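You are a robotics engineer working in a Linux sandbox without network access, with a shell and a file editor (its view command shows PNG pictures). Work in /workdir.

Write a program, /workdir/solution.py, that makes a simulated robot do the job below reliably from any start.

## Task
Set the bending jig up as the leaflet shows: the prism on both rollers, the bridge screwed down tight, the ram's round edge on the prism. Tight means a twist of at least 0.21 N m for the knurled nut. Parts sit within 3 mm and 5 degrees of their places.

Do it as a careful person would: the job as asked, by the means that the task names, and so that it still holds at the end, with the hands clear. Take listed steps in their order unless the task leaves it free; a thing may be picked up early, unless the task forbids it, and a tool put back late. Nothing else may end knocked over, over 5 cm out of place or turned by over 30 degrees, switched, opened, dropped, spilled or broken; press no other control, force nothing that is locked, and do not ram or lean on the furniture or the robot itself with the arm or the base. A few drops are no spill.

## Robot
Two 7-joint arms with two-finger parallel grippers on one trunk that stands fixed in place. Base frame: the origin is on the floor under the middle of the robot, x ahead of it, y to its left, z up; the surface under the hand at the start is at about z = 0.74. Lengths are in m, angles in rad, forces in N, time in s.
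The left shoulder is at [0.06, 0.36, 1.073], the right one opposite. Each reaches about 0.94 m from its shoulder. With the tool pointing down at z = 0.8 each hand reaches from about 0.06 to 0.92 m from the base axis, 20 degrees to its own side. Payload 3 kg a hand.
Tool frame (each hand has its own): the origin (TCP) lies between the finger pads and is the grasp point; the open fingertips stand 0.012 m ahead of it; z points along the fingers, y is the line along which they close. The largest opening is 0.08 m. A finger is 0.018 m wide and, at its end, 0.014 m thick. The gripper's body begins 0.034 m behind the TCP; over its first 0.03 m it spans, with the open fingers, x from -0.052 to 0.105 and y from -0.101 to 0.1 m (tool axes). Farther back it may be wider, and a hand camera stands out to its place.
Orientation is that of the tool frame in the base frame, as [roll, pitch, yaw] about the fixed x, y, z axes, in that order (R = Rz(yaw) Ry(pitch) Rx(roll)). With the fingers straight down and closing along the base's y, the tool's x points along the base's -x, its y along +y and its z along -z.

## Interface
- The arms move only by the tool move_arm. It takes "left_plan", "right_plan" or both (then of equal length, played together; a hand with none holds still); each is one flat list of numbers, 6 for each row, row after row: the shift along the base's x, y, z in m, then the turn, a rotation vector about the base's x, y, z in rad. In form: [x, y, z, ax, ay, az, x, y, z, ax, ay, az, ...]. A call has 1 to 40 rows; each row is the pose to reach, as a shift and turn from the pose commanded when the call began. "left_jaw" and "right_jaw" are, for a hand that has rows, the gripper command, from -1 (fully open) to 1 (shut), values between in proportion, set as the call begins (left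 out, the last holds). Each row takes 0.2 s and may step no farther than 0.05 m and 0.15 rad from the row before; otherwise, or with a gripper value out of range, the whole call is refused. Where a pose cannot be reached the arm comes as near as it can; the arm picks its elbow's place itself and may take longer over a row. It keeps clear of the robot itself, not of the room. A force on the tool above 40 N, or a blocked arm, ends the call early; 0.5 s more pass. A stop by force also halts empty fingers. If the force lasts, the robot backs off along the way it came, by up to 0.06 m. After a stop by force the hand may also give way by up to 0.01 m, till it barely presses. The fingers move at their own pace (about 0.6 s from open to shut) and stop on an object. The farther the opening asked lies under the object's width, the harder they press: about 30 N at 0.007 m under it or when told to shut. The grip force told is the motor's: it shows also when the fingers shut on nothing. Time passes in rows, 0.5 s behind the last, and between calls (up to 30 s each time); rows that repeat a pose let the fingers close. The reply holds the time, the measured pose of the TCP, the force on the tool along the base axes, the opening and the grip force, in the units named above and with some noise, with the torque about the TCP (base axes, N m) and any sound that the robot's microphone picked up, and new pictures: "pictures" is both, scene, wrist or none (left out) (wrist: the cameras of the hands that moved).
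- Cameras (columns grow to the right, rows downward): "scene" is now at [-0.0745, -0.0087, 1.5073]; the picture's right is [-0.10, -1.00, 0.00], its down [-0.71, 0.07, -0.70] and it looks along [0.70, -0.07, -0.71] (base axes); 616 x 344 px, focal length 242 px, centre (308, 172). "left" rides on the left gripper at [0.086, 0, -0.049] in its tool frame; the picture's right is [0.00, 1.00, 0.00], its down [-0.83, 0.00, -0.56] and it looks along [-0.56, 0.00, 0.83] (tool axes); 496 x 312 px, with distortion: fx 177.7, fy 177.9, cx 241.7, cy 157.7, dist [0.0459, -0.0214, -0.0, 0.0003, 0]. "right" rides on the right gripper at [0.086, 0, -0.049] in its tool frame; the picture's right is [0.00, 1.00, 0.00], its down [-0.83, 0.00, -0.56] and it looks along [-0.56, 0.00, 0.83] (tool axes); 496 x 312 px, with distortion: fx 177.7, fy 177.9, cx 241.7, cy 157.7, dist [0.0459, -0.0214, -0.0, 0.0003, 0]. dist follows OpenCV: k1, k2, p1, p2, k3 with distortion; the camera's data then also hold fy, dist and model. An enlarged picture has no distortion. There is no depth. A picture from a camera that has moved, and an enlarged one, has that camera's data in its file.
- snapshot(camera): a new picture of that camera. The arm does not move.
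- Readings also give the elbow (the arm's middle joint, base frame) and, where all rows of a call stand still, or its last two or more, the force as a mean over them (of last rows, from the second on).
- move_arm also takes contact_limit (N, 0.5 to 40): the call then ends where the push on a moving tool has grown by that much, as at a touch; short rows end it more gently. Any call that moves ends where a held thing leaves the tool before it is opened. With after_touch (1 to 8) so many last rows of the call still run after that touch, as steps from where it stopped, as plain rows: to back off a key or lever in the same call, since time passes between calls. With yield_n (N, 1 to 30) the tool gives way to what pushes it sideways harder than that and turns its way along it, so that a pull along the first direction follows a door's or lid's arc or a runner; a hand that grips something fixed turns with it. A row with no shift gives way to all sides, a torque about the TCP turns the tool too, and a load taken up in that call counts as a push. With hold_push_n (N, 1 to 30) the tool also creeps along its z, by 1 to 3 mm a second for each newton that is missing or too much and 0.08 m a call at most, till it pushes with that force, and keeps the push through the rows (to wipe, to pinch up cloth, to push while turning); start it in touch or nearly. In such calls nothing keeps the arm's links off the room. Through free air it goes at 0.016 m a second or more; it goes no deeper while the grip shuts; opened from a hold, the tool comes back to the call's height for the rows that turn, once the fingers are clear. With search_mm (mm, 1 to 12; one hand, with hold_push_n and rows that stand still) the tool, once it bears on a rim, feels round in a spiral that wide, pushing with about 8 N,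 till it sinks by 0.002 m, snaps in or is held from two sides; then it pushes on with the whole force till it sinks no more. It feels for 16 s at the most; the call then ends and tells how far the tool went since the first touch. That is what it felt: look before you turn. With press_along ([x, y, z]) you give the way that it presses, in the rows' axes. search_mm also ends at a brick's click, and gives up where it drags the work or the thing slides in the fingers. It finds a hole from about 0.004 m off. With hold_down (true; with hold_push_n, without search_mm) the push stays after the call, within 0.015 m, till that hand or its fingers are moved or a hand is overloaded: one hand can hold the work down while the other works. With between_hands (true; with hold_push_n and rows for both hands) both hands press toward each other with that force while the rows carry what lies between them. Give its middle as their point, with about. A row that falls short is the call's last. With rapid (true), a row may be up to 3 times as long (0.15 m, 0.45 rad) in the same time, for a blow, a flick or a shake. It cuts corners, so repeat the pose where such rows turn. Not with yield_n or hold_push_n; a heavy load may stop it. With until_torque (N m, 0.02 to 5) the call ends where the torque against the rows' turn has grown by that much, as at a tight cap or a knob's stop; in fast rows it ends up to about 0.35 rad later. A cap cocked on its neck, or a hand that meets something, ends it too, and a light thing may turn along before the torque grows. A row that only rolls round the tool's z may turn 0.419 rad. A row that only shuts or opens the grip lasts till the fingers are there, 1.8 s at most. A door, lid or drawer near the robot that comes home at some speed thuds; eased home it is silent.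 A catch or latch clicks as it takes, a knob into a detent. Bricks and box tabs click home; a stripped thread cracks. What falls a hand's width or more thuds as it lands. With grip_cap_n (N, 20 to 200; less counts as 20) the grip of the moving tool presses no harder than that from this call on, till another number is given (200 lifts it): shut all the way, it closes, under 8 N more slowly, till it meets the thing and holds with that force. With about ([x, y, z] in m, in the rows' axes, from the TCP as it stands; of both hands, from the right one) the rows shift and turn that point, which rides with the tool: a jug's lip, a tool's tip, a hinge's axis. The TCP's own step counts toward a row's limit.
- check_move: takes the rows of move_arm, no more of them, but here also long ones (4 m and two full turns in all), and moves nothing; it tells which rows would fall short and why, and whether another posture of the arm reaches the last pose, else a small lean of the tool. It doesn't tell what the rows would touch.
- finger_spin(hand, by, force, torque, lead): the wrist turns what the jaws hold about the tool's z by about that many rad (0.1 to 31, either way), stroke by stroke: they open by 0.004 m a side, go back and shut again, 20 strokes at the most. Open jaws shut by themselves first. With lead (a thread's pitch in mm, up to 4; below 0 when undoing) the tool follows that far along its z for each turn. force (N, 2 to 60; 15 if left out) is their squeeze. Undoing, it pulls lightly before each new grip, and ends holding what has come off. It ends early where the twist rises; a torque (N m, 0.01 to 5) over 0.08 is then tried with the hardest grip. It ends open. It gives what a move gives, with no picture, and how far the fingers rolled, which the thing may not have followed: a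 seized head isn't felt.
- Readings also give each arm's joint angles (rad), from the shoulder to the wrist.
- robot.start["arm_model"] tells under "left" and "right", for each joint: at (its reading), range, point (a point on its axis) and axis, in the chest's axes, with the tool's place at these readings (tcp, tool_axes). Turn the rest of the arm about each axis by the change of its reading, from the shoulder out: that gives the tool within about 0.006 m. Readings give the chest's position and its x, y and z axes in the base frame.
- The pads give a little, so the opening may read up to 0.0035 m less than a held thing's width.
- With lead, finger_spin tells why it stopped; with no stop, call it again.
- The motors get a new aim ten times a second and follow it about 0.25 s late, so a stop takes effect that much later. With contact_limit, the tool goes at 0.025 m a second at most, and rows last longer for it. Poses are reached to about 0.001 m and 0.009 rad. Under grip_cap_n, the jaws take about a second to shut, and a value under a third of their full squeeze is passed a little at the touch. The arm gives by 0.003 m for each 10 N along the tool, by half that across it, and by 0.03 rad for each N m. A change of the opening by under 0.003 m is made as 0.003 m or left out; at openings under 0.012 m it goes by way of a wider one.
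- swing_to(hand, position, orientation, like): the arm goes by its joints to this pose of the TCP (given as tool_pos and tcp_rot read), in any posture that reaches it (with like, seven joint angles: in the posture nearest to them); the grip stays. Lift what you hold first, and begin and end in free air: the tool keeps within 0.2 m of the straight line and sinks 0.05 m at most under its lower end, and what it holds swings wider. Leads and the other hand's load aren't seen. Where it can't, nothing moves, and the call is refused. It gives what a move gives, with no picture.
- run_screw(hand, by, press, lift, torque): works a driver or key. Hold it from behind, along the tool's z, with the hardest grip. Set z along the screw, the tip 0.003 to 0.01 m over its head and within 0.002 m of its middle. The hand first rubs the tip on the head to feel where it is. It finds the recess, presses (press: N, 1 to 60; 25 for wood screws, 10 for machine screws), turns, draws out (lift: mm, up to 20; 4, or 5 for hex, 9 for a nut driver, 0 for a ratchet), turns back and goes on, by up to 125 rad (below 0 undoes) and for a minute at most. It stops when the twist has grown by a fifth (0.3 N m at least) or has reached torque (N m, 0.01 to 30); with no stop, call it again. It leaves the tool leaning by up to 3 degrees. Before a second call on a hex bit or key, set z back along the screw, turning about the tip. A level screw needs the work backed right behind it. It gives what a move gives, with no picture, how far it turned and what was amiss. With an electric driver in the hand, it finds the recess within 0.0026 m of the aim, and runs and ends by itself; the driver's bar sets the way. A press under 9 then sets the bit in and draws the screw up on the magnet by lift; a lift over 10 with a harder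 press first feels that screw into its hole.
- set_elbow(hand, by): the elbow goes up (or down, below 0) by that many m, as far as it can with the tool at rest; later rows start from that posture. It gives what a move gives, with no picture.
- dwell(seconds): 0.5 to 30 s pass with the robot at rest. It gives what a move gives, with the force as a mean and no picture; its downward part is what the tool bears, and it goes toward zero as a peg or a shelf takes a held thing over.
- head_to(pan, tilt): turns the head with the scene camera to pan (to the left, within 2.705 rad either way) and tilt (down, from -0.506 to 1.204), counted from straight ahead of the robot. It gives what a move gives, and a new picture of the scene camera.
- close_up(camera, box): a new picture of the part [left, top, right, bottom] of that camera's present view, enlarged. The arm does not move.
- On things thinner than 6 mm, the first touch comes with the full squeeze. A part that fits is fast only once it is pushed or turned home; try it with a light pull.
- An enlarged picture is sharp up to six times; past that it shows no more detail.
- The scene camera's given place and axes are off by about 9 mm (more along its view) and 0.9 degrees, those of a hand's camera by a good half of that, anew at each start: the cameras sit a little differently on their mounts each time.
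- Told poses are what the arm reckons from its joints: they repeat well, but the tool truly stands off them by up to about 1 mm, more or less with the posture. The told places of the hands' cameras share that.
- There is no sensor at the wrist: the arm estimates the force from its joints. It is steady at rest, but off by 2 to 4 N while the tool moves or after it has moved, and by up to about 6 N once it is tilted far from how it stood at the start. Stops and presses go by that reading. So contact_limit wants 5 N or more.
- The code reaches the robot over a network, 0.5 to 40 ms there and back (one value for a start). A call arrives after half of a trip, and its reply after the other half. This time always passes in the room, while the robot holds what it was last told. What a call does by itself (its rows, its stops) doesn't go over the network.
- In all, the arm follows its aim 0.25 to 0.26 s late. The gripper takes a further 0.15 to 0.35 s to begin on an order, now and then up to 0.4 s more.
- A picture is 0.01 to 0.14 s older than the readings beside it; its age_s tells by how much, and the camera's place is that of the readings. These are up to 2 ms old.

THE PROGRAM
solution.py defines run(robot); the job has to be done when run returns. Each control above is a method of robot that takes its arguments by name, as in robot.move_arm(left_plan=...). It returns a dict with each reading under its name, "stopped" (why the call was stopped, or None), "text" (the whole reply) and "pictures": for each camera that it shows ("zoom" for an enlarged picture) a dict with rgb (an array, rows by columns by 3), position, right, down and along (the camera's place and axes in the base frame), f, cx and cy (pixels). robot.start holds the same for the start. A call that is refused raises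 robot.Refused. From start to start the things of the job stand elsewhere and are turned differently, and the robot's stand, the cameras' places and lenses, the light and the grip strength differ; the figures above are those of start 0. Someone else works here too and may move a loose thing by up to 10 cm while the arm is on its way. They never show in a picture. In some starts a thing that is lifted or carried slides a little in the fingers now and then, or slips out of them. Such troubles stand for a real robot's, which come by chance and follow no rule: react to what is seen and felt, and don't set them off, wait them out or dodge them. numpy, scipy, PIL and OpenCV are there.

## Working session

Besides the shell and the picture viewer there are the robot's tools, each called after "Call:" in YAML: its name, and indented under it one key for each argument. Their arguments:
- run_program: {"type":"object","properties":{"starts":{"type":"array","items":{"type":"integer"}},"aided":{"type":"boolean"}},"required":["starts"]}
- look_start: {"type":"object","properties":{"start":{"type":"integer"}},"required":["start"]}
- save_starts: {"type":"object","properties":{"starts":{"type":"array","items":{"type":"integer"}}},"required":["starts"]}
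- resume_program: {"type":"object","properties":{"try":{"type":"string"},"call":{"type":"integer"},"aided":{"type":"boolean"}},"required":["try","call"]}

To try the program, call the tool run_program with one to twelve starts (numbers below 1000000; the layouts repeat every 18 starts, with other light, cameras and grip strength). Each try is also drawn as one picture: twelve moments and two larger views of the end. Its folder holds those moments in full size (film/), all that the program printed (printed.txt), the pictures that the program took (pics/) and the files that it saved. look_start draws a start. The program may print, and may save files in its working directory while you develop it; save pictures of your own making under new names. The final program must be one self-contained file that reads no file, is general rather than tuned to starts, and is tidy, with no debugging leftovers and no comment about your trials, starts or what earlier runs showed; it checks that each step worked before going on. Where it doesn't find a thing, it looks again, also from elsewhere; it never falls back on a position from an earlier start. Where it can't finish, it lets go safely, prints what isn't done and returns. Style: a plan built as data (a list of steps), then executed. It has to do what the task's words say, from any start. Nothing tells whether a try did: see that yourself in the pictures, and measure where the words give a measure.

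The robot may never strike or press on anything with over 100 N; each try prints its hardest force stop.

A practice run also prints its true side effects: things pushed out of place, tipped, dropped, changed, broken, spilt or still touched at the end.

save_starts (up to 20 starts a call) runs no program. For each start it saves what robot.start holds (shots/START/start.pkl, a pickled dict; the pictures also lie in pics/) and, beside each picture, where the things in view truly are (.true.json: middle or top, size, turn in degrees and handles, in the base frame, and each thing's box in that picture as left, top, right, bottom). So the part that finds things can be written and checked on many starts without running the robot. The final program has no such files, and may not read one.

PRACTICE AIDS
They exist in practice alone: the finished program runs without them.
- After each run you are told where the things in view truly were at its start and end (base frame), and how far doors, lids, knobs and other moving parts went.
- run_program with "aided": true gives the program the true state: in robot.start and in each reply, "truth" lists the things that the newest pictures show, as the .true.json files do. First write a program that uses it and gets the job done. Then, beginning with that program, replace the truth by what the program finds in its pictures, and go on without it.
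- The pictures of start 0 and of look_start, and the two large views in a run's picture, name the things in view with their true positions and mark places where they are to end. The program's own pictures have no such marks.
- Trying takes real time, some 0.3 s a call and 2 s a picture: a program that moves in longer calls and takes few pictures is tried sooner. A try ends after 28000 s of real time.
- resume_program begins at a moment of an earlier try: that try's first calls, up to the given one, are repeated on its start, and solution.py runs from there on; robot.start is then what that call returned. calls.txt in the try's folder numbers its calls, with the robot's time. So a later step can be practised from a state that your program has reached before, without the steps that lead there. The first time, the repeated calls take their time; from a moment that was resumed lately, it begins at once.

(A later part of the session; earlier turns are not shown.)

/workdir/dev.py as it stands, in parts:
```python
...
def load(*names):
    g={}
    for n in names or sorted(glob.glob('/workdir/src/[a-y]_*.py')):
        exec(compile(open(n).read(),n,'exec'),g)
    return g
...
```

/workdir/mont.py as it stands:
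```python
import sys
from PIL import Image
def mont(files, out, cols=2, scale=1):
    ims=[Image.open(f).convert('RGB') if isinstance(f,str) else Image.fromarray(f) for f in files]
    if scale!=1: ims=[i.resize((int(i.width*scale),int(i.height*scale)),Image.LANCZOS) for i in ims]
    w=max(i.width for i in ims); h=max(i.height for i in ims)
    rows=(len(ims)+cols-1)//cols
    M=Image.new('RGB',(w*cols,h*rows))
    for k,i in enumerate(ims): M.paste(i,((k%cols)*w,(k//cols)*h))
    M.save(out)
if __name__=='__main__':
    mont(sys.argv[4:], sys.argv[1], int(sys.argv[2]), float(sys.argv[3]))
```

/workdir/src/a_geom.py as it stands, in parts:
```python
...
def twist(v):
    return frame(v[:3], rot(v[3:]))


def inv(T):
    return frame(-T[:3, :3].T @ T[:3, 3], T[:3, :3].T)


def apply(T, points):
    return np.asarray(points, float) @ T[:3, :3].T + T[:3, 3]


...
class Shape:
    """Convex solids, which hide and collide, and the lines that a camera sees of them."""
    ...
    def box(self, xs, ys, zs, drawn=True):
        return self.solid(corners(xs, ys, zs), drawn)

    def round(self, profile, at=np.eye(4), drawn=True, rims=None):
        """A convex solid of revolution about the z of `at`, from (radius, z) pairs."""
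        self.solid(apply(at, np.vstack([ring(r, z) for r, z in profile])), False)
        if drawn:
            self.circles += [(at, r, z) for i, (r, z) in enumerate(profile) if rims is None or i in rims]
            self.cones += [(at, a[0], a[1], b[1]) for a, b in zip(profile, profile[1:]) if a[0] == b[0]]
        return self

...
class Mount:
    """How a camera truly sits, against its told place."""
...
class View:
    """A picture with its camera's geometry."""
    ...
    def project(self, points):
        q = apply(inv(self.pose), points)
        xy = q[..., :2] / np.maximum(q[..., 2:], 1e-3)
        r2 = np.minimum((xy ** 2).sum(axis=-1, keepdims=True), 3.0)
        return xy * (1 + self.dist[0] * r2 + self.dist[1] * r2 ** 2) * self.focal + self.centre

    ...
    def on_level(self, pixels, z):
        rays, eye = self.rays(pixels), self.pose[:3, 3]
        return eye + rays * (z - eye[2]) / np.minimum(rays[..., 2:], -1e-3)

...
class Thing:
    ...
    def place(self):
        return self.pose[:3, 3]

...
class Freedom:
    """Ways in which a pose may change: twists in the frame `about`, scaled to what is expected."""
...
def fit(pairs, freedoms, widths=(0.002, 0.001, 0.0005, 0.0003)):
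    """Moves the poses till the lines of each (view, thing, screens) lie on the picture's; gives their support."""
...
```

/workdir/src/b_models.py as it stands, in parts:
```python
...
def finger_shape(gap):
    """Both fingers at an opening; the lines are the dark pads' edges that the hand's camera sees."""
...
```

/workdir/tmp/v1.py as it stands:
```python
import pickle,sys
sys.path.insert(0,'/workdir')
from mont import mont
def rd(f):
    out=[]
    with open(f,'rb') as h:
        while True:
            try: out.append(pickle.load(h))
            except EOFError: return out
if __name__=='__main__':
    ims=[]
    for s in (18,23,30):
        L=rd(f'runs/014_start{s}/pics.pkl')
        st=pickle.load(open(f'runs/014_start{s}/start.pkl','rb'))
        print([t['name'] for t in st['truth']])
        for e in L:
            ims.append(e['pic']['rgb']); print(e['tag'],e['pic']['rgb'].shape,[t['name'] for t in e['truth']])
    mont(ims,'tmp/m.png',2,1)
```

Call:
run_program:
  starts: [20,21,22,24,28,29,31,32,33,34]
  aided: true

```text
start 20: the program ran to its end; ended at 50 s after 33 calls; force stops 0; side effects: none; picture: runs/016_start20/film.png
truly, at the start (base frame, m): support roller middle [0.586, 0.299, 0.761], turned -105.0 degrees; support roller middle [0.57, 0.239, 0.761], turned -105.0 degrees; concrete prism middle [0.431, -0.095, 0.76], turned 49.0 degrees; blue bridge middle [0.567, -0.286, 0.749], turned -65.0 degrees; loading ram middle [0.722, -0.158, 0.75], turned -151.0 degrees; knurled nut middle [0.652, 0.328, 0.752], turned 175.0 degrees; knurled nut middle [0.639, -0.097, 0.747], turned 94.0 degrees; parts board middle [0.612, 0.26, 0.75], turned -105.0 degrees; wooden holder middle [0.693, -0.25, 0.754], turned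 -90.0 degrees; bending jig base middle [0.658, 0.04, 0.81], turned -90.0 degrees; leaflet middle [0.853, 0.144, 0.873], turned -91.0 degrees
truly, at the end (base frame, m): support roller middle [0.586, 0.299, 0.761], turned -105.0 degrees; support roller middle [0.57, 0.239, 0.761], turned -105.0 degrees; concrete prism middle [0.431, -0.095, 0.76], turned 49.0 degrees; blue bridge middle [0.567, -0.286, 0.749], turned -65.0 degrees; loading ram middle [0.722, -0.158, 0.75], turned -151.0 degrees; knurled nut middle [0.652, 0.328, 0.752], turned 175.0 degrees; knurled nut middle [0.639, -0.097, 0.747], turned 94.0 degrees; parts board middle [0.612, 0.26, 0.75], turned -105.0 degrees

start 21: the program ran to its end; ended at 51 s after 33 calls; force stops 0; side effects: none; picture: runs/016_start21/film.png
truly, at the start (base frame, m): support roller middle [0.526, 0.283, 0.761], turned -102.0 degrees; support roller middle [0.514, 0.223, 0.761], turned -102.0 degrees; concrete prism middle [0.467, -0.214, 0.76], turned 149.0 degrees; blue bridge middle [0.787, -0.173, 0.749], turned 37.0 degrees; loading ram middle [0.488, -0.067, 0.75], turned -2.0 degrees; knurled nut middle [0.53, -0.002, 0.747], turned 13.0 degrees; knurled nut middle [0.59, 0.284, 0.755], turned 22.0 degrees; bending jig base middle [0.658, -0.01, 0.81], turned -90.0 degrees; wooden holder middle [0.693, -0.3, 0.754], turned -90.0 degrees; parts board middle [0.554, 0.246, 0.75], turned -102.0 degrees
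truly, at the end (base frame, m): support roller middle [0.526, 0.283, 0.761], turned -102.0 degrees; support roller middle [0.514, 0.223, 0.761], turned -102.0 degrees; concrete prism middle [0.467, -0.214, 0.76], turned 149.0 degrees; blue bridge middle [0.787, -0.173, 0.749], turned 37.0 degrees; loading ram middle [0.488, -0.067, 0.75], turned -2.0 degrees; knurled nut middle [0.53, -0.002, 0.747], turned 13.0 degrees; knurled nut middle [0.59, 0.284, 0.755], turned 22.0 degrees; parts board middle [0.554, 0.246, 0.75], turned -102.0 degrees; wooden holder middle [0.693, -0.3, 0.754], turned -90.0 degrees

start 22: the program ran to its end; ended at 56 s after 33 calls; force stops 0; side effects: none; picture: runs/016_start22/film.png
truly, at the start (base frame, m): support roller middle [0.532, 0.209, 0.761], turned -113.0 degrees; support roller middle [0.508, 0.152, 0.761], turned -113.0 degrees; concrete prism middle [0.475, -0.027, 0.76], turned -47.0 degrees; blue bridge middle [0.596, -0.322, 0.749], turned -158.0 degrees; loading ram middle [0.793, -0.027, 0.75], turned 101.0 degrees; knurled nut middle [0.712, 0.206, 0.747], turned -151.0 degrees; knurled nut middle [0.772, 0.101, 0.747], turned -149.0 degrees; bending jig base middle [0.658, -0.06, 0.81], turned -90.0 degrees; wooden holder middle [0.693, -0.35, 0.754], turned -90.0 degrees; parts board middle [0.552, 0.167, 0.75], turned -113.0 degrees
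truly, at the end (base frame, m): support roller middle [0.532, 0.209, 0.761], turned -113.0 degrees; support roller middle [0.508, 0.152, 0.761], turned -113.0 degrees; concrete prism middle [0.475, -0.027, 0.76], turned -47.0 degrees; blue bridge middle [0.596, -0.322, 0.749], turned -158.0 degrees; loading ram middle [0.793, -0.027, 0.75], turned 101.0 degrees; knurled nut middle [0.712, 0.206, 0.747], turned -151.0 degrees; knurled nut middle [0.772, 0.101, 0.747], turned -149.0 degrees; wooden holder middle [0.693, -0.35, 0.754], turned -90.0 degrees

start 24: the program ran to its end; ended at 54 s after 33 calls; force stops 0; side effects: none; picture: runs/016_start24/film.png
truly, at the start (base frame, m): support roller middle [0.725, 0.157, 0.761], turned -87.0 degrees; support roller middle [0.728, 0.095, 0.761], turned -87.0 degrees; concrete prism middle [0.623, -0.101, 0.76], turned -78.0 degrees; blue bridge middle [0.548, -0.275, 0.749], turned -138.0 degrees; loading ram middle [0.812, -0.296, 0.75], turned 126.0 degrees; knurled nut middle [0.845, 0.143, 0.75], turned -76.0 degrees; knurled nut middle [0.632, 0.077, 0.747], turned 93.0 degrees; parts board middle [0.761, 0.128, 0.75], turned -87.0 degrees; bending jig base middle [0.758, -0.11, 0.81], turned -90.0 degrees; wooden holder middle [0.793, -0.4, 0.754], turned -90.0 degrees
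truly, at the end (base frame, m): support roller middle [0.725, 0.157, 0.761], turned -87.0 degrees; support roller middle [0.728, 0.095, 0.761], turned -87.0 degrees; concrete prism middle [0.623, -0.101, 0.76], turned -78.0 degrees; blue bridge middle [0.548, -0.275, 0.749], turned -138.0 degrees; loading ram middle [0.812, -0.296, 0.75], turned 126.0 degrees; knurled nut middle [0.845, 0.143, 0.75], turned -76.0 degrees; knurled nut middle [0.632, 0.077, 0.747], turned 93.0 degrees

start 28: the program ran to its end; ended at 53 s after 33 calls; force stops 0; side effects: none; picture: runs/016_start28/film.png
truly, at the start (base frame, m): support roller middle [0.645, 0.287, 0.761], turned -103.0 degrees; support roller middle [0.632, 0.227, 0.761], turned -103.0 degrees; concrete prism middle [0.498, -0.177, 0.76], turned 72.0 degrees; blue bridge middle [0.633, -0.182, 0.749], turned 80.0 degrees; loading ram middle [0.668, -0.413, 0.75], turned 95.0 degrees; knurled nut middle [0.462, 0.264, 0.747], turned -79.0 degrees; knurled nut middle [0.712, 0.119, 0.747], turned -12.0 degrees; parts board middle [0.673, 0.249, 0.75], turned -103.0 degrees; bending jig base middle [0.658, -0.01, 0.81], turned -90.0 degrees; wooden holder middle [0.693, -0.3, 0.754], turned -90.0 degrees; leaflet middle [0.91, 0.015, 0.873], turned -94.0 degrees
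truly, at the end (base frame, m): support roller middle [0.645, 0.287, 0.761], turned -103.0 degrees; support roller middle [0.632, 0.227, 0.761], turned -103.0 degrees; concrete prism middle [0.498, -0.177, 0.76], turned 72.0 degrees; blue bridge middle [0.633, -0.182, 0.749], turned 80.0 degrees; loading ram middle [0.668, -0.413, 0.75], turned 95.0 degrees; knurled nut middle [0.462, 0.264, 0.747], turned -79.0 degrees; knurled nut middle [0.712, 0.119, 0.747], turned -12.0 degrees; wooden holder middle [0.693, -0.3, 0.754], turned -90.0 degrees; parts board middle [0.673, 0.249, 0.75], turned -103.0 degrees

start 29: the program ran to its end; ended at 50 s after 33 calls; force stops 0; side effects: none; picture: runs/016_start29/film.png
truly, at the start (base frame, m): support roller middle [0.689, 0.335, 0.761], turned -104.0 degrees; support roller middle [0.674, 0.275, 0.761], turned -104.0 degrees; concrete prism middle [0.792, 0.023, 0.76], turned 111.0 degrees; blue bridge middle [0.716, -0.121, 0.749], turned -76.0 degrees; loading ram middle [0.597, -0.335, 0.75], turned -39.0 degrees; knurled nut middle [0.537, 0.05, 0.747], turned 152.0 degrees; knurled nut middle [0.544, 0.228, 0.747], turned 129.0 degrees; wooden holder middle [0.693, -0.25, 0.754], turned -90.0 degrees; parts board middle [0.715, 0.297, 0.75], turned -104.0 degrees; bending jig base middle [0.658, 0.04, 0.81], turned -90.0 degrees
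truly, at the end (base frame, m): support roller middle [0.689, 0.335, 0.761], turned -104.0 degrees; support roller middle [0.674, 0.275, 0.761], turned -104.0 degrees; concrete prism middle [0.792, 0.023, 0.76], turned 111.0 degrees; blue bridge middle [0.716, -0.121, 0.749], turned -76.0 degrees; loading ram middle [0.597, -0.335, 0.75], turned -39.0 degrees; knurled nut middle [0.537, 0.05, 0.747], turned 152.0 degrees; knurled nut middle [0.544, 0.228, 0.747], turned 129.0 degrees

start 31: the program ran to its end; ended at 52 s after 33 calls; force stops 0; side effects: none; picture: runs/016_start31/film.png
truly, at the start (base frame, m): support roller middle [0.639, 0.202, 0.761], turned -111.0 degrees; support roller middle [0.618, 0.144, 0.761], turned -111.0 degrees; concrete prism middle [0.418, -0.047, 0.76], turned 154.0 degrees; blue bridge middle [0.737, -0.137, 0.749], turned -160.0 degrees; loading ram middle [0.453, -0.319, 0.75], turned -176.0 degrees; knurled nut middle [0.521, 0.054, 0.747], turned 125.0 degrees; knurled nut middle [0.688, 0.019, 0.747], turned -96.0 degrees; parts board middle [0.661, 0.161, 0.75], turned -111.0 degrees; wooden holder middle [0.643, -0.4, 0.754], turned -90.0 degrees; bending jig base middle [0.608, -0.11, 0.81], turned -90.0 degrees
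truly, at the end (base frame, m): support roller middle [0.639, 0.202, 0.761], turned -111.0 degrees; support roller middle [0.618, 0.144, 0.761], turned -111.0 degrees; concrete prism middle [0.418, -0.047, 0.76], turned 154.0 degrees; blue bridge middle [0.737, -0.137, 0.749], turned -160.0 degrees; loading ram middle [0.453, -0.319, 0.75], turned -176.0 degrees; knurled nut middle [0.521, 0.054, 0.747], turned 125.0 degrees; knurled nut middle [0.688, 0.019, 0.747], turned -96.0 degrees; wooden holder middle [0.643, -0.4, 0.754], turned -90.0 degrees

start 32: the program ran to its end; ended at 52 s after 33 calls; force stops 0; side effects: none; picture: runs/016_start32/film.png
truly, at the start (base frame, m): support roller middle [0.731, 0.316, 0.761], turned -98.0 degrees; support roller middle [0.722, 0.255, 0.761], turned -98.0 degrees; concrete prism middle [0.506, -0.096, 0.76], turned 123.0 degrees; blue bridge middle [0.864, -0.193, 0.749], turned -3.0 degrees; loading ram middle [0.639, -0.319, 0.75], turned -131.0 degrees; knurled nut middle [0.831, 0.114, 0.747], turned 177.0 degrees; knurled nut middle [0.604, 0.397, 0.747], turned -58.0 degrees; wooden holder middle [0.743, -0.25, 0.754], turned -90.0 degrees; bending jig base middle [0.708, 0.04, 0.81], turned -90.0 degrees; parts board middle [0.761, 0.281, 0.75], turned -98.0 degrees
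truly, at the end (base frame, m): support roller middle [0.731, 0.316, 0.761], turned -98.0 degrees; support roller middle [0.722, 0.255, 0.761], turned -98.0 degrees; concrete prism middle [0.506, -0.096, 0.76], turned 123.0 degrees; blue bridge middle [0.864, -0.193, 0.749], turned -3.0 degrees; loading ram middle [0.639, -0.319, 0.75], turned -131.0 degrees; knurled nut middle [0.831, 0.114, 0.747], turned 177.0 degrees; knurled nut middle [0.604, 0.397, 0.747], turned -58.0 degrees

start 33: the program ran to its end; ended at 55 s after 33 calls; force stops 0; side effects: none; picture: runs/016_start33/film.png
truly, at the start (base frame, m): support roller middle [0.717, 0.264, 0.761], turned -76.0 degrees; support roller middle [0.732, 0.205, 0.761], turned -76.0 degrees; concrete prism middle [0.543, -0.241, 0.76], turned -88.0 degrees; blue bridge middle [0.572, -0.057, 0.749], turned 17.0 degrees; loading ram middle [0.744, -0.391, 0.75], turned -13.0 degrees; knurled nut middle [0.811, -0.046, 0.747], turned 163.0 degrees; knurled nut middle [0.507, 0.163, 0.747], turned 148.0 degrees; wooden holder middle [0.743, -0.3, 0.754], turned -90.0 degrees; parts board middle [0.759, 0.243, 0.75], turned -76.0 degrees; bending jig base middle [0.708, -0.01, 0.81], turned -90.0 degrees
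truly, at the end (base frame, m): support roller middle [0.717, 0.264, 0.761], turned -76.0 degrees; support roller middle [0.732, 0.205, 0.761], turned -76.0 degrees; concrete prism middle [0.543, -0.241, 0.76], turned -88.0 degrees; blue bridge middle [0.572, -0.057, 0.749], turned 17.0 degrees; loading ram middle [0.744, -0.391, 0.75], turned -13.0 degrees; knurled nut middle [0.811, -0.046, 0.747], turned 163.0 degrees; knurled nut middle [0.507, 0.163, 0.747], turned 148.0 degrees

start 34: the program ran to its end; ended at 54 s after 33 calls; force stops 0; side effects: none; picture: runs/016_start34/film.png
truly, at the start (base frame, m): support roller middle [0.603, 0.331, 0.761], turned -111.0 degrees; support roller middle [0.581, 0.274, 0.761], turned -111.0 degrees; concrete prism middle [0.489, 0.086, 0.76], turned -161.0 degrees; blue bridge middle [0.474, -0.129, 0.749], turned -161.0 degrees; loading ram middle [0.683, -0.126, 0.75], turned -103.0 degrees; knurled nut middle [0.886, 0.315, 0.747], turned 1.0 degrees; knurled nut middle [0.672, 0.274, 0.755], turned -7.0 degrees; wooden holder middle [0.743, -0.25, 0.754], turned -90.0 degrees; bending jig base middle [0.708, 0.04, 0.81], turned -90.0 degrees; parts board middle [0.625, 0.29, 0.75], turned -111.0 degrees; leaflet middle [0.935, 0.01, 0.873], turned -99.0 degrees
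truly, at the end (base frame, m): support roller middle [0.603, 0.331, 0.761], turned -111.0 degrees; support roller middle [0.581, 0.274, 0.761], turned -111.0 degrees; concrete prism middle [0.489, 0.086, 0.76], turned -161.0 degrees; blue bridge middle [0.474, -0.129, 0.749], turned -161.0 degrees; loading ram middle [0.683, -0.126, 0.75], turned -103.0 degrees; knurled nut middle [0.886, 0.315, 0.747], turned 1.0 degrees; knurled nut middle [0.672, 0.274, 0.755], turned -7.0 degrees; parts board middle [0.625, 0.29, 0.75], turned -111.0 degrees
```

```bash
cd /workdir
cat > tmp/v2.py <<'E'
import pickle,sys,glob
sys.path.insert(0,'/workdir'); sys.path.insert(0,'/workdir/tmp')
from mont import mont
from v1 import rd
import numpy as np
d=sys.argv[1]
L=rd(d+'/pics.pkl')
mont([np.ascontiguousarray(e['pic']['rgb'][::-1,::-1]) for e in L if e['tag']!='survey'][:12],'tmp/m.png',3,1)
E
python3 tmp/v2.py runs/016_start20
```

```text
(no output)
```

View /workdir/tmp/m.png

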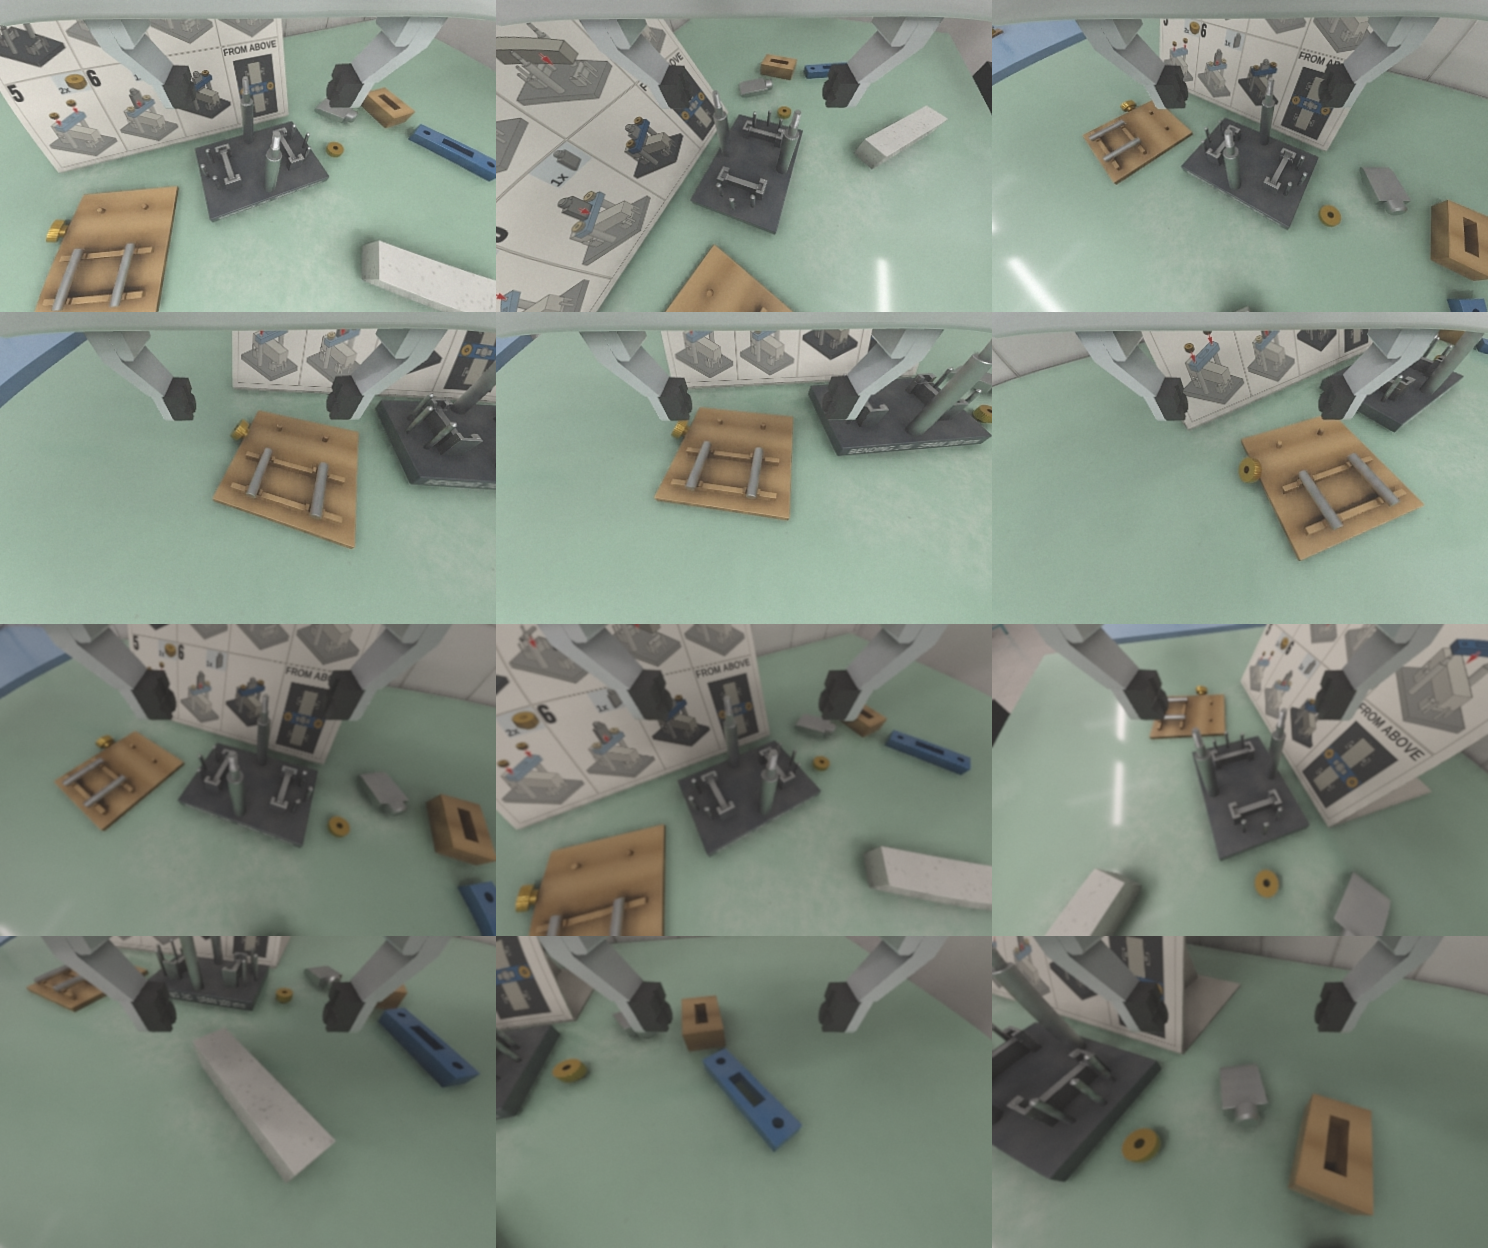

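```bash
cd /workdir && cat > tmp/data.py <<'E'
import pickle,sys,glob,os
sys.path.insert(0,'/workdir'); sys.path.insert(0,'/workdir/tmp')
import numpy as np, cv2
from dev import *
def rd(f):
    out=[]
    with open(f,'rb') as h:
        while True:
            try: out.append(pickle.load(h))
            except EOFError: return out
G=load(*sorted(glob.glob('/workdir/src/[a-y]_*.py')),'/workdir/tmp/logwrap.py')
g=type('g',(),G)
RUNS=sorted(glob.glob('/workdir/runs/01[56]_start*'))
SURVEYS=sorted(glob.glob('/workdir/runs/014_start*'))
def get(d):
    st=pickle.load(open(d+'/start.pkl','rb')); L=rd(d+'/pics.pkl')
    things=[G['true_thing'](t) for t in st['truth']]
    return st,L,things
def pv(T): return np.round(np.r_[T[:3,3]*1000,np.degrees(G['rotvec'](T))],2)
E
cat > tmp/c1.py <<'E'
from data import *
import time
out={}
for d in RUNS+SURVEYS:
    st,L,things=get(d); M={c:g.Mount() for c in('scene','left','right')}
    fixed=[t for t in things if t.kind in('jig','board','holder','prism','bridge')]
    for c in M:
        V=[g.View(e['pic'],M[c]) for e in L if e['cam']==c and e['tag']!='scene']
        if not V: continue
        pairs=[]
        for v in V:
            hand=[]
            if c!='scene':
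                tool=v.told@g.inv(g.CAMERA); hand=[g.Thing('f',g.finger_shape(0.08),tool),g.Thing('b',g.Shape().box((-.02,.016),(-.1,.1),(-.1,-.034)),tool)]
            pairs+=[(v,t,things+hand) for t in fixed]
        t0=time.time()
        if c=='scene':
            best=None
            for a in np.linspace(-.03,.03,7):
              for b in np.linspace(-.03,.03,7):
                M[c].pose=g.twist(np.array([0,0,0,a,b,0.]))
                s=np.mean(g.fit(pairs[:5],[g.Freedom(M[c],[.01,.01,.015,.02,.02,.02])],(.004,.002)))
                if best is None or s>best[0]: best=(s,M[c].pose)
            M[c].pose=best[1]
        s=g.fit(pairs,[g.Freedom(M[c],[.006]*3+[.012]*3)],(.004,.003,.002,.001,.001,.0005))
        print(d[-11:],c,pv(M[c].pose),np.round(np.mean([x for x in s if x>0]),2),round(time.time()-t0,1),flush=True)
    out[d]={c:M[c].pose for c in M}
pickle.dump(out,open('/workdir/tmp/mounts.pkl','wb'))
E
cd tmp && OMP_NUM_THREADS=1 python3 c1.py
```

```text
015_start18 scene [ 3.13  1.99  4.84 -0.2   0.62 -0.28] 0.93 3.1
015_start18 left [-0.59 -2.41  0.82 -0.37  0.98 -0.27] 0.64 1.2
015_start18 right [-2.49  0.56 -3.76  0.22  0.59  0.15] 0.86 0.9
015_start23 scene [ 2.02 -2.71 -0.53 -0.56 -0.49 -0.34] 0.93 2.3
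015_start23 left [-0.29  1.2  -3.98 -0.09  0.04  0.  ] 0.87 1.4
015_start23 right [ 2.51 -2.26 -1.6  -0.33  0.03 -0.22] 0.85 1.0
016_start20 scene [ 1.07 -2.52 -8.38 -0.33 -0.66  0.32] 0.92 2.9
016_start20 left [ 3.88  5.09 -9.44 -0.08  0.48  0.2 ] 0.87 1.0
016_start20 right [-3.89  3.64  2.42  0.13 -0.12 -0.35] 0.69 1.2
016_start21 scene [ 0.69  2.04  4.87 -0.68  0.72 -0.17] 0.9 3.0
016_start21 left [-0.92  4.33  4.73  0.18 -0.44 -0.27] 0.89 0.8
016_start21 right [ 4.82  0.81 -1.79  0.18  0.17 -0.02] 0.84 1.1
016_start22 scene [-2.17 -0.63  0.99 -0.73 -0.66 -0.58] 0.94 2.9
016_start22 left [-4.73 -1.35 -6.28  0.16 -0.49  0.44] 0.83 1.1
016_start22 right [-2.21  2.12 -2.58  0.23 -0.11  0.49] 0.87 0.6
016_start24 scene [ 2.36  0.95  0.24 -0.32 -0.65 -0.82] 0.93 1.7
016_start24 left [ 4.67  2.06 -1.06  0.16 -0.46 -0.39] 0.4 0.7
016_start24 right [ 4.25 -3.   -5.4   0.39 -0.19  0.42] 0.87 0.6
016_start28 scene [  1.39   0.49 -16.15   0.32   0.57   0.49] 0.94 2.0
016_start28 left [-2.63  1.02 -2.77 -0.16  0.3   0.29] 0.87 0.7
016_start28 right [-2.37  0.46  2.02 -0.22 -0.47 -0.18] 0.45 0.7
016_start29 scene [-0.25 -1.02 -3.17  0.33 -0.22 -0.22] 0.92 2.7
016_start29 left [-1.58 -0.81 -7.12 -0.58  0.3   0.27] 0.85 1.2
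016_start29 right [ 2.96  0.1  -1.89  0.44 -0.08 -0.18] 0.86 0.8
016_start31 scene [ 2.95 -2.57  4.75  0.46 -0.24  0.16] 0.94 2.7
016_start31 left [ 3.55 -2.35  5.33 -0.02 -0.35 -0.22] 0.44 1.2
016_start31 right [-0.82  0.9  -4.15 -0.01 -0.12  0.05] 0.87 0.9
016_start32 scene [ 1.29  0.53 -4.53 -0.26  0.21  0.26] 0.91 2.5
016_start32 left [ 3.4   0.46 -0.3   0.11  0.22  0.31] 0.83 1.1
016_start32 right [-1.95  3.35  0.44  0.07 -0.09 -0.31] 0.87 0.9
016_start33 scene [-1.780e+00 -3.200e-01 -1.618e+01 -5.200e-01 -1.000e-02 -2.400e-01] 0.94 2.6
016_start33 left [-0.95 -1.1  12.42  0.32 -0.14  0.29] 0.86 1.0
016_start33 right [ 0.47  3.29  4.25 -0.04  0.07  0.06] 0.8 1.1
016_start34 scene [-3.25  0.31 -1.84 -0.34  0.1   0.32] 0.88 2.9
016_start34 left [ 3.92  2.4  -4.98 -0.37  0.11 -0.19] 0.55 1.3
016_start34 right [-6.52  2.97 -2.98 -0.08  0.46  0.26] 0.45 0.9
014_start18 scene [ 3.09  1.99  4.94 -0.2   0.62 -0.28] 0.93 2.8
014_start19 scene [-0.67 -2.09  8.97 -0.15 -0.63 -0.05] 0.91 2.8
014_start20 scene [ 1.07 -2.45 -8.17 -0.33 -0.65  0.31] 0.92 2.8
014_start21 scene [ 0.7   4.36  5.45 -0.55  0.71 -0.11] 0.9 2.9
014_start22 scene [-2.35 -0.61  0.9  -0.73 -0.65 -0.58] 0.94 2.8
014_start23 scene [ 1.94 -2.66 -0.52 -0.56 -0.49 -0.33] 0.92 2.6
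014_start24 scene [ 2.15  0.88  0.14 -0.33 -0.64 -0.83] 0.93 2.7
014_start25 scene [-3.75 -2.29  2.79  0.61 -1.74  0.11] 0.94 2.8
014_start26 scene [ -1.52   0.68 -14.11  -0.53  -0.25   1.23] 0.92 2.7
014_start27 scene [ -0.89  -0.81 -12.25   0.51   0.26  -0.88] 0.92 2.8
014_start30 scene [ 1.53 -5.26  5.07  0.96 -0.07  0.51] 0.94 2.6
014_start35 scene [-3.57 -2.16  6.66 -0.25  0.33  0.49] 0.92 2.8
```

```bash
cd /workdir && cat > tmp/c2.py <<'E'
from data import *
import matplotlib; matplotlib.use('Agg')
import matplotlib.pyplot as plt
MM=pickle.load(open('/workdir/tmp/mounts.pkl','rb'))
bad={('18','left'),('20','right'),('24','left'),('28','right'),('31','left'),('34','left'),('34','right')}
def sil(v,t):
    m=np.zeros(v.rgb.shape[:2],np.uint8)
    for _,tri in t.shape.solids:
        P=g.apply(t.pose,tri.reshape(-1,3))
        if g.apply(g.inv(v.pose),P)[:,2].min()<0.01: continue
        cv2.fillConvexPoly(m,cv2.convexHull(np.int32(np.clip(v.project(P),-2000,2000)*16)),1,8,4)
    return m
D={}
rng=np.random.default_rng(0)
for d in RUNS+SURVEYS:
    st,L,things=get(d)
    for e in L:
        c=e['cam']
        if e['tag']=='scene' or (d[-2:],c) in bad: continue
        M=g.Mount(); M.pose=MM[d][c]; v=g.View(e['pic'],M)
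        H,W=v.rgb.shape[:2]; px=np.dstack(np.meshgrid(np.arange(W),np.arange(H)))
        w=v.on_level(px,0.74); ok=(w[...,0]>0.36)&(w[...,0]<0.95)&(np.abs(w[...,1])<0.45)
        if c!='scene': ok[int(H*0.64):]=False
        S={i:sil(v,t) for i,t in enumerate(things)}
        jig=[t for t in things if t.kind=='jig'][0]
        if not any(t.kind=='leaflet' for t in things): ok&=~((w[...,0]>jig.place[0]+0.07)&(np.abs(w[...,1]-jig.place[1])<0.4))
        any_=sum(S.values())
        tab=ok&(cv2.dilate(any_,np.ones((5,5)))==0)
        if tab.sum()<500: continue
        lg=np.log(v.smooth+2); ref=np.median(lg[tab],axis=0); f=lg-ref
        F=np.dstack([f[...,0]-f[...,1],f[...,2]-f[...,1],f.mean(2)])
        def add(k,m,n=150):
            x=F[m]
            if len(x): D.setdefault((k,c=='scene'),[]).append(x[rng.choice(len(x),min(n,len(x)),replace=False)])
        add('table',tab,600)
        add('shadow',ok&(cv2.dilate(any_,np.ones((3,3)))==0)&(cv2.dilate(any_,np.ones((11,11)))>0),300)
        for i,t in enumerate(things):
            oth=any_-S[i]
            if t.kind in('roller','nut'): oth=oth-sum(S[j] for j,u in enumerate(things) if u.kind=='board')
            m=(cv2.erode(S[i],np.ones((4,4)))>0)&(oth==0)
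            if c!='scene': m[int(H*0.64):]=False
            add(t.kind,m)
        D.setdefault(('ref',c=='scene'),[]).append([[ref[0]-ref[1],ref[2]-ref[1],ref[1]]])
D={k:np.vstack(v) for k,v in D.items()}
pickle.dump(D,open('col.pkl','wb'))
for k,x in sorted(D.items()): print(k,len(x),[np.round(np.percentile(x[:,i],[5,50,95]),2).tolist() for i in range(3)])
fig,ax=plt.subplots(2,2,figsize=(15,11))
col=dict(table='g',shadow='lime',board='orange',holder='brown',nut='gold',bridge='b',jig='k',prism='c',ram='m',roller='r')
for r,sc in enumerate((True,False)):
    for k,cc in col.items():
        x=D[k,sc]; x=x[rng.choice(len(x),min(len(x),2000),replace=False)]
        ax[r,0].plot(x[:,0],x[:,1],'.',ms=1.5,color=cc,label=k); ax[r,1].plot(x[:,0],x[:,2],'.',ms=1.5,color=cc)
ax[0,0].legend(markerscale=8); plt.tight_layout(); plt.savefig('m.png',dpi=85)
E
cd tmp && OMP_NUM_THREADS=1 python3 c2.py
```

```text
Traceback (most recent call last):
  File "/workdir/tmp/c2.py", line 2, in <module>
    import matplotlib; matplotlib.use('Agg')
    ^^^^^^^^^^^^^^^^^
ModuleNotFoundError: No module named 'matplotlib'
```

View /workdir/tmp/m.png

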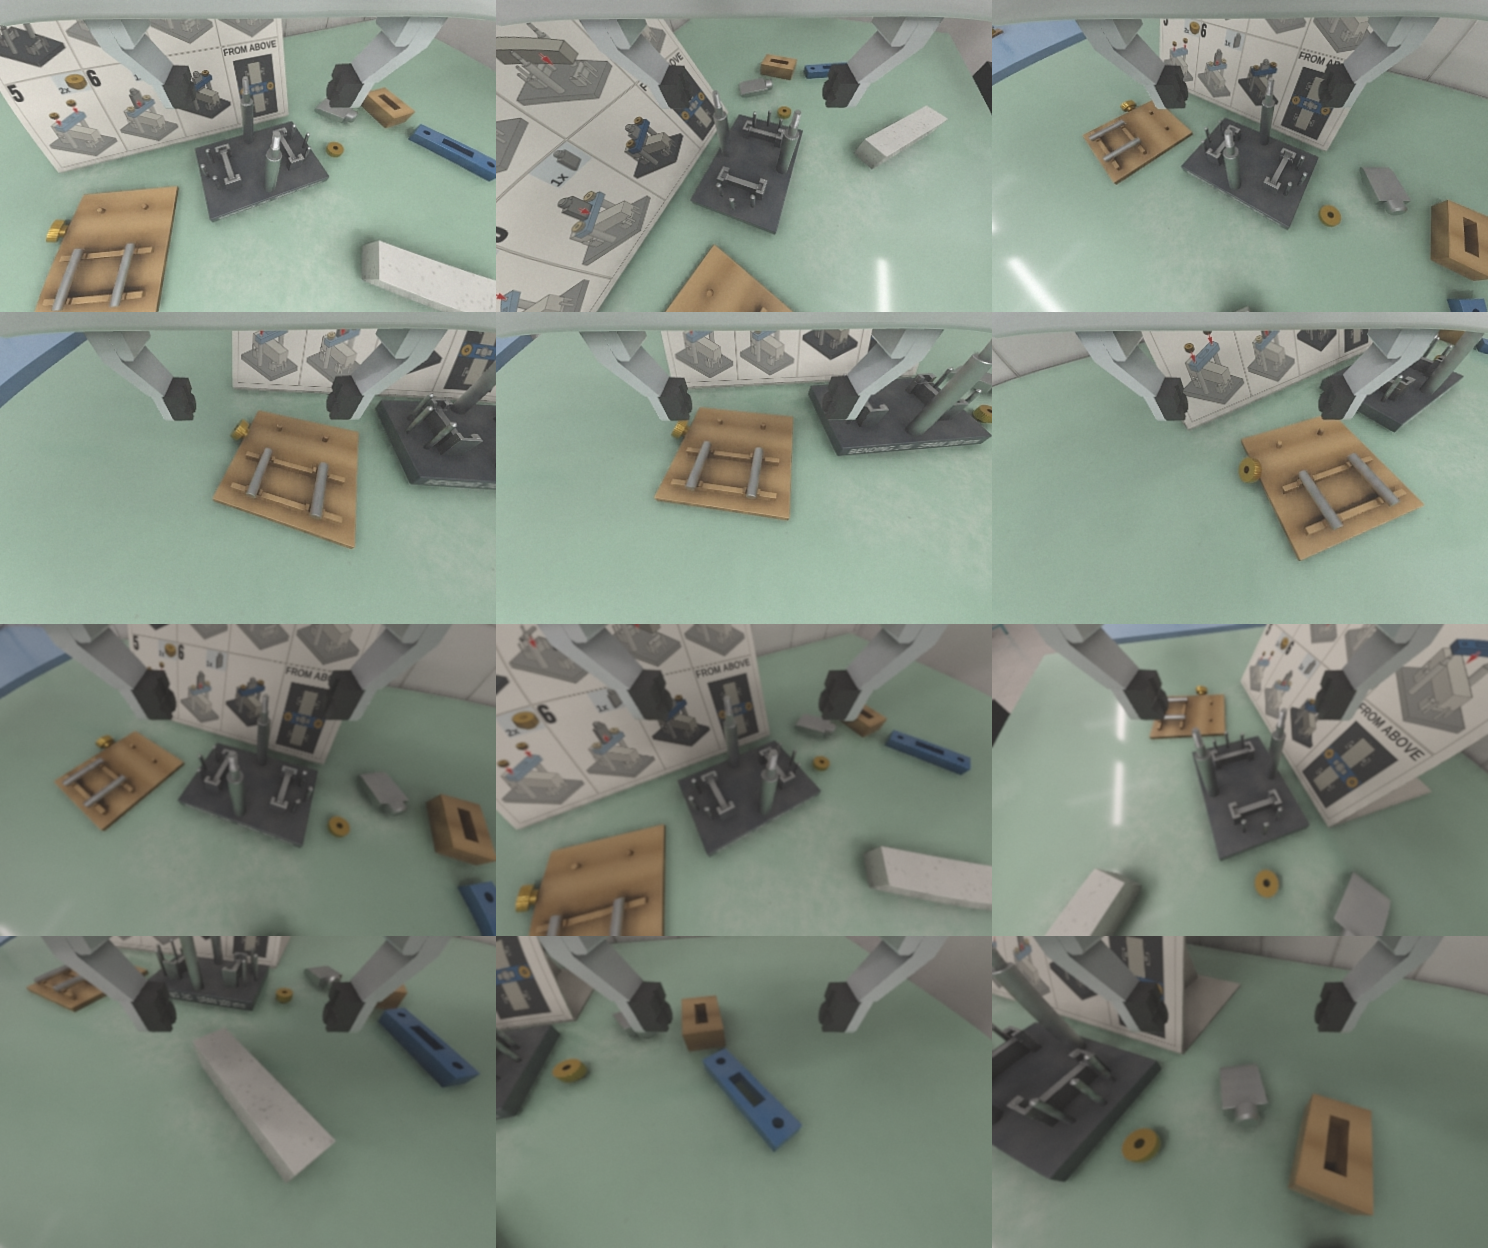

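```bash
cd /workdir/tmp && python3 - <<'E'
s=open('c2.py').read()
s=s.replace("import matplotlib; matplotlib.use('Agg')\nimport matplotlib.pyplot as plt\n","")
s=s[:s.index("fig,ax=")]+'''
col=dict(table=(0,140,0),shadow=(0,255,0),board=(255,140,0),holder=(140,60,0),nut=(220,200,0),bridge=(0,0,255),jig=(0,0,0),prism=(0,200,200),ram=(255,0,255),roller=(255,0,0))
ims=[]
for sc in (True,False):
  for j,(lo,hi) in ((1,(-1.2,0.8)),(2,(-1.6,0.8))):
    im=np.full((400,500,3),255,np.uint8)
    for k,cc in col.items():
        x=D[k,sc]; x=x[rng.choice(len(x),min(len(x),2500),replace=False)]
        a=np.clip(((x[:,0]+0.5)/1.25*500).astype(int),0,499); b=np.clip(((hi-x[:,j])/(hi-lo)*400).astype(int),0,399); im[b,a]=cc
    im[:,200]=200; im[int(hi/(hi-lo)*400)]=200
    ims.append(im)
mont(ims,'m.png',2,1)
'''
open('c2.py','w').write(s)
E
OMP_NUM_THREADS=1 python3 c2.py
```

```text
('board', False) 10977 [[0.26, 0.32, 0.34], [-0.21, -0.18, -0.11], [-0.64, -0.3, -0.09]]
('board', True) 3600 [[0.28, 0.33, 0.35], [-0.22, -0.19, -0.14], [-0.56, -0.29, -0.14]]
('bridge', False) 8278 [[-0.17, -0.1, 0.0], [0.14, 0.3, 0.36], [-0.98, -0.51, -0.23]]
('bridge', True) 3600 [[-0.17, -0.11, -0.04], [0.18, 0.31, 0.36], [-0.93, -0.47, -0.31]]
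('holder', False) 5781 [[0.22, 0.29, 0.33], [-0.21, -0.18, -0.09], [-0.88, -0.5, -0.13]]
('holder', True) 3600 [[0.24, 0.31, 0.35], [-0.23, -0.18, -0.13], [-0.84, -0.31, -0.13]]
('jig', False) 13722 [[0.03, 0.11, 0.14], [0.03, 0.1, 0.13], [-0.91, -0.67, -0.29]]
('jig', True) 3600 [[0.04, 0.12, 0.14], [0.04, 0.11, 0.13], [-0.82, -0.66, -0.26]]
('leaflet', False) 1388 [[0.11, 0.15, 0.16], [0.03, 0.05, 0.09], [-0.84, -0.05, 0.17]]
('leaflet', True) 1050 [[0.12, 0.16, 0.17], [0.04, 0.06, 0.11], [-0.63, 0.13, 0.27]]
('nut', False) 15056 [[0.16, 0.29, 0.33], [-0.49, -0.42, -0.27], [-0.85, -0.39, -0.05]]
('nut', True) 4680 [[0.13, 0.3, 0.37], [-0.52, -0.42, -0.26], [-0.85, -0.42, -0.29]]
('prism', False) 9285 [[0.07, 0.13, 0.15], [0.02, 0.06, 0.08], [-0.55, 0.03, 0.24]]
('prism', True) 3600 [[0.11, 0.14, 0.16], [0.05, 0.07, 0.08], [-0.18, 0.14, 0.23]]
('ram', False) 6946 [[-0.0, 0.12, 0.15], [0.0, 0.08, 0.11], [-0.52, -0.18, 0.32]]
('ram', True) 3600 [[0.01, 0.13, 0.15], [0.01, 0.08, 0.1], [-0.5, -0.21, -0.02]]
('ref', False) 109 [[-0.18, -0.13, -0.05], [-0.14, -0.07, -0.04], [4.94, 5.11, 5.22]]
('ref', True) 24 [[-0.17, -0.14, -0.04], [-0.16, -0.09, -0.05], [5.01, 5.09, 5.28]]
('roller', False) 13700 [[0.13, 0.15, 0.21], [-0.01, 0.07, 0.09], [-0.41, -0.18, 0.14]]
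('roller', True) 2587 [[0.14, 0.17, 0.23], [-0.04, 0.05, 0.08], [-0.43, -0.23, -0.13]]
('shadow', False) 32700 [[-0.03, -0.0, 0.03], [-0.03, -0.0, 0.02], [-0.48, -0.18, 0.02]]
('shadow', True) 7200 [[-0.02, -0.0, 0.03], [-0.02, -0.0, 0.01], [-0.26, -0.12, -0.0]]
('table', False) 65400 [[-0.02, -0.0, 0.03], [-0.02, -0.0, 0.02], [-0.2, 0.0, 0.12]]
('table', True) 14400 [[-0.01, -0.0, 0.02], [-0.01, 0.0, 0.01], [-0.1, 0.0, 0.08]]
```

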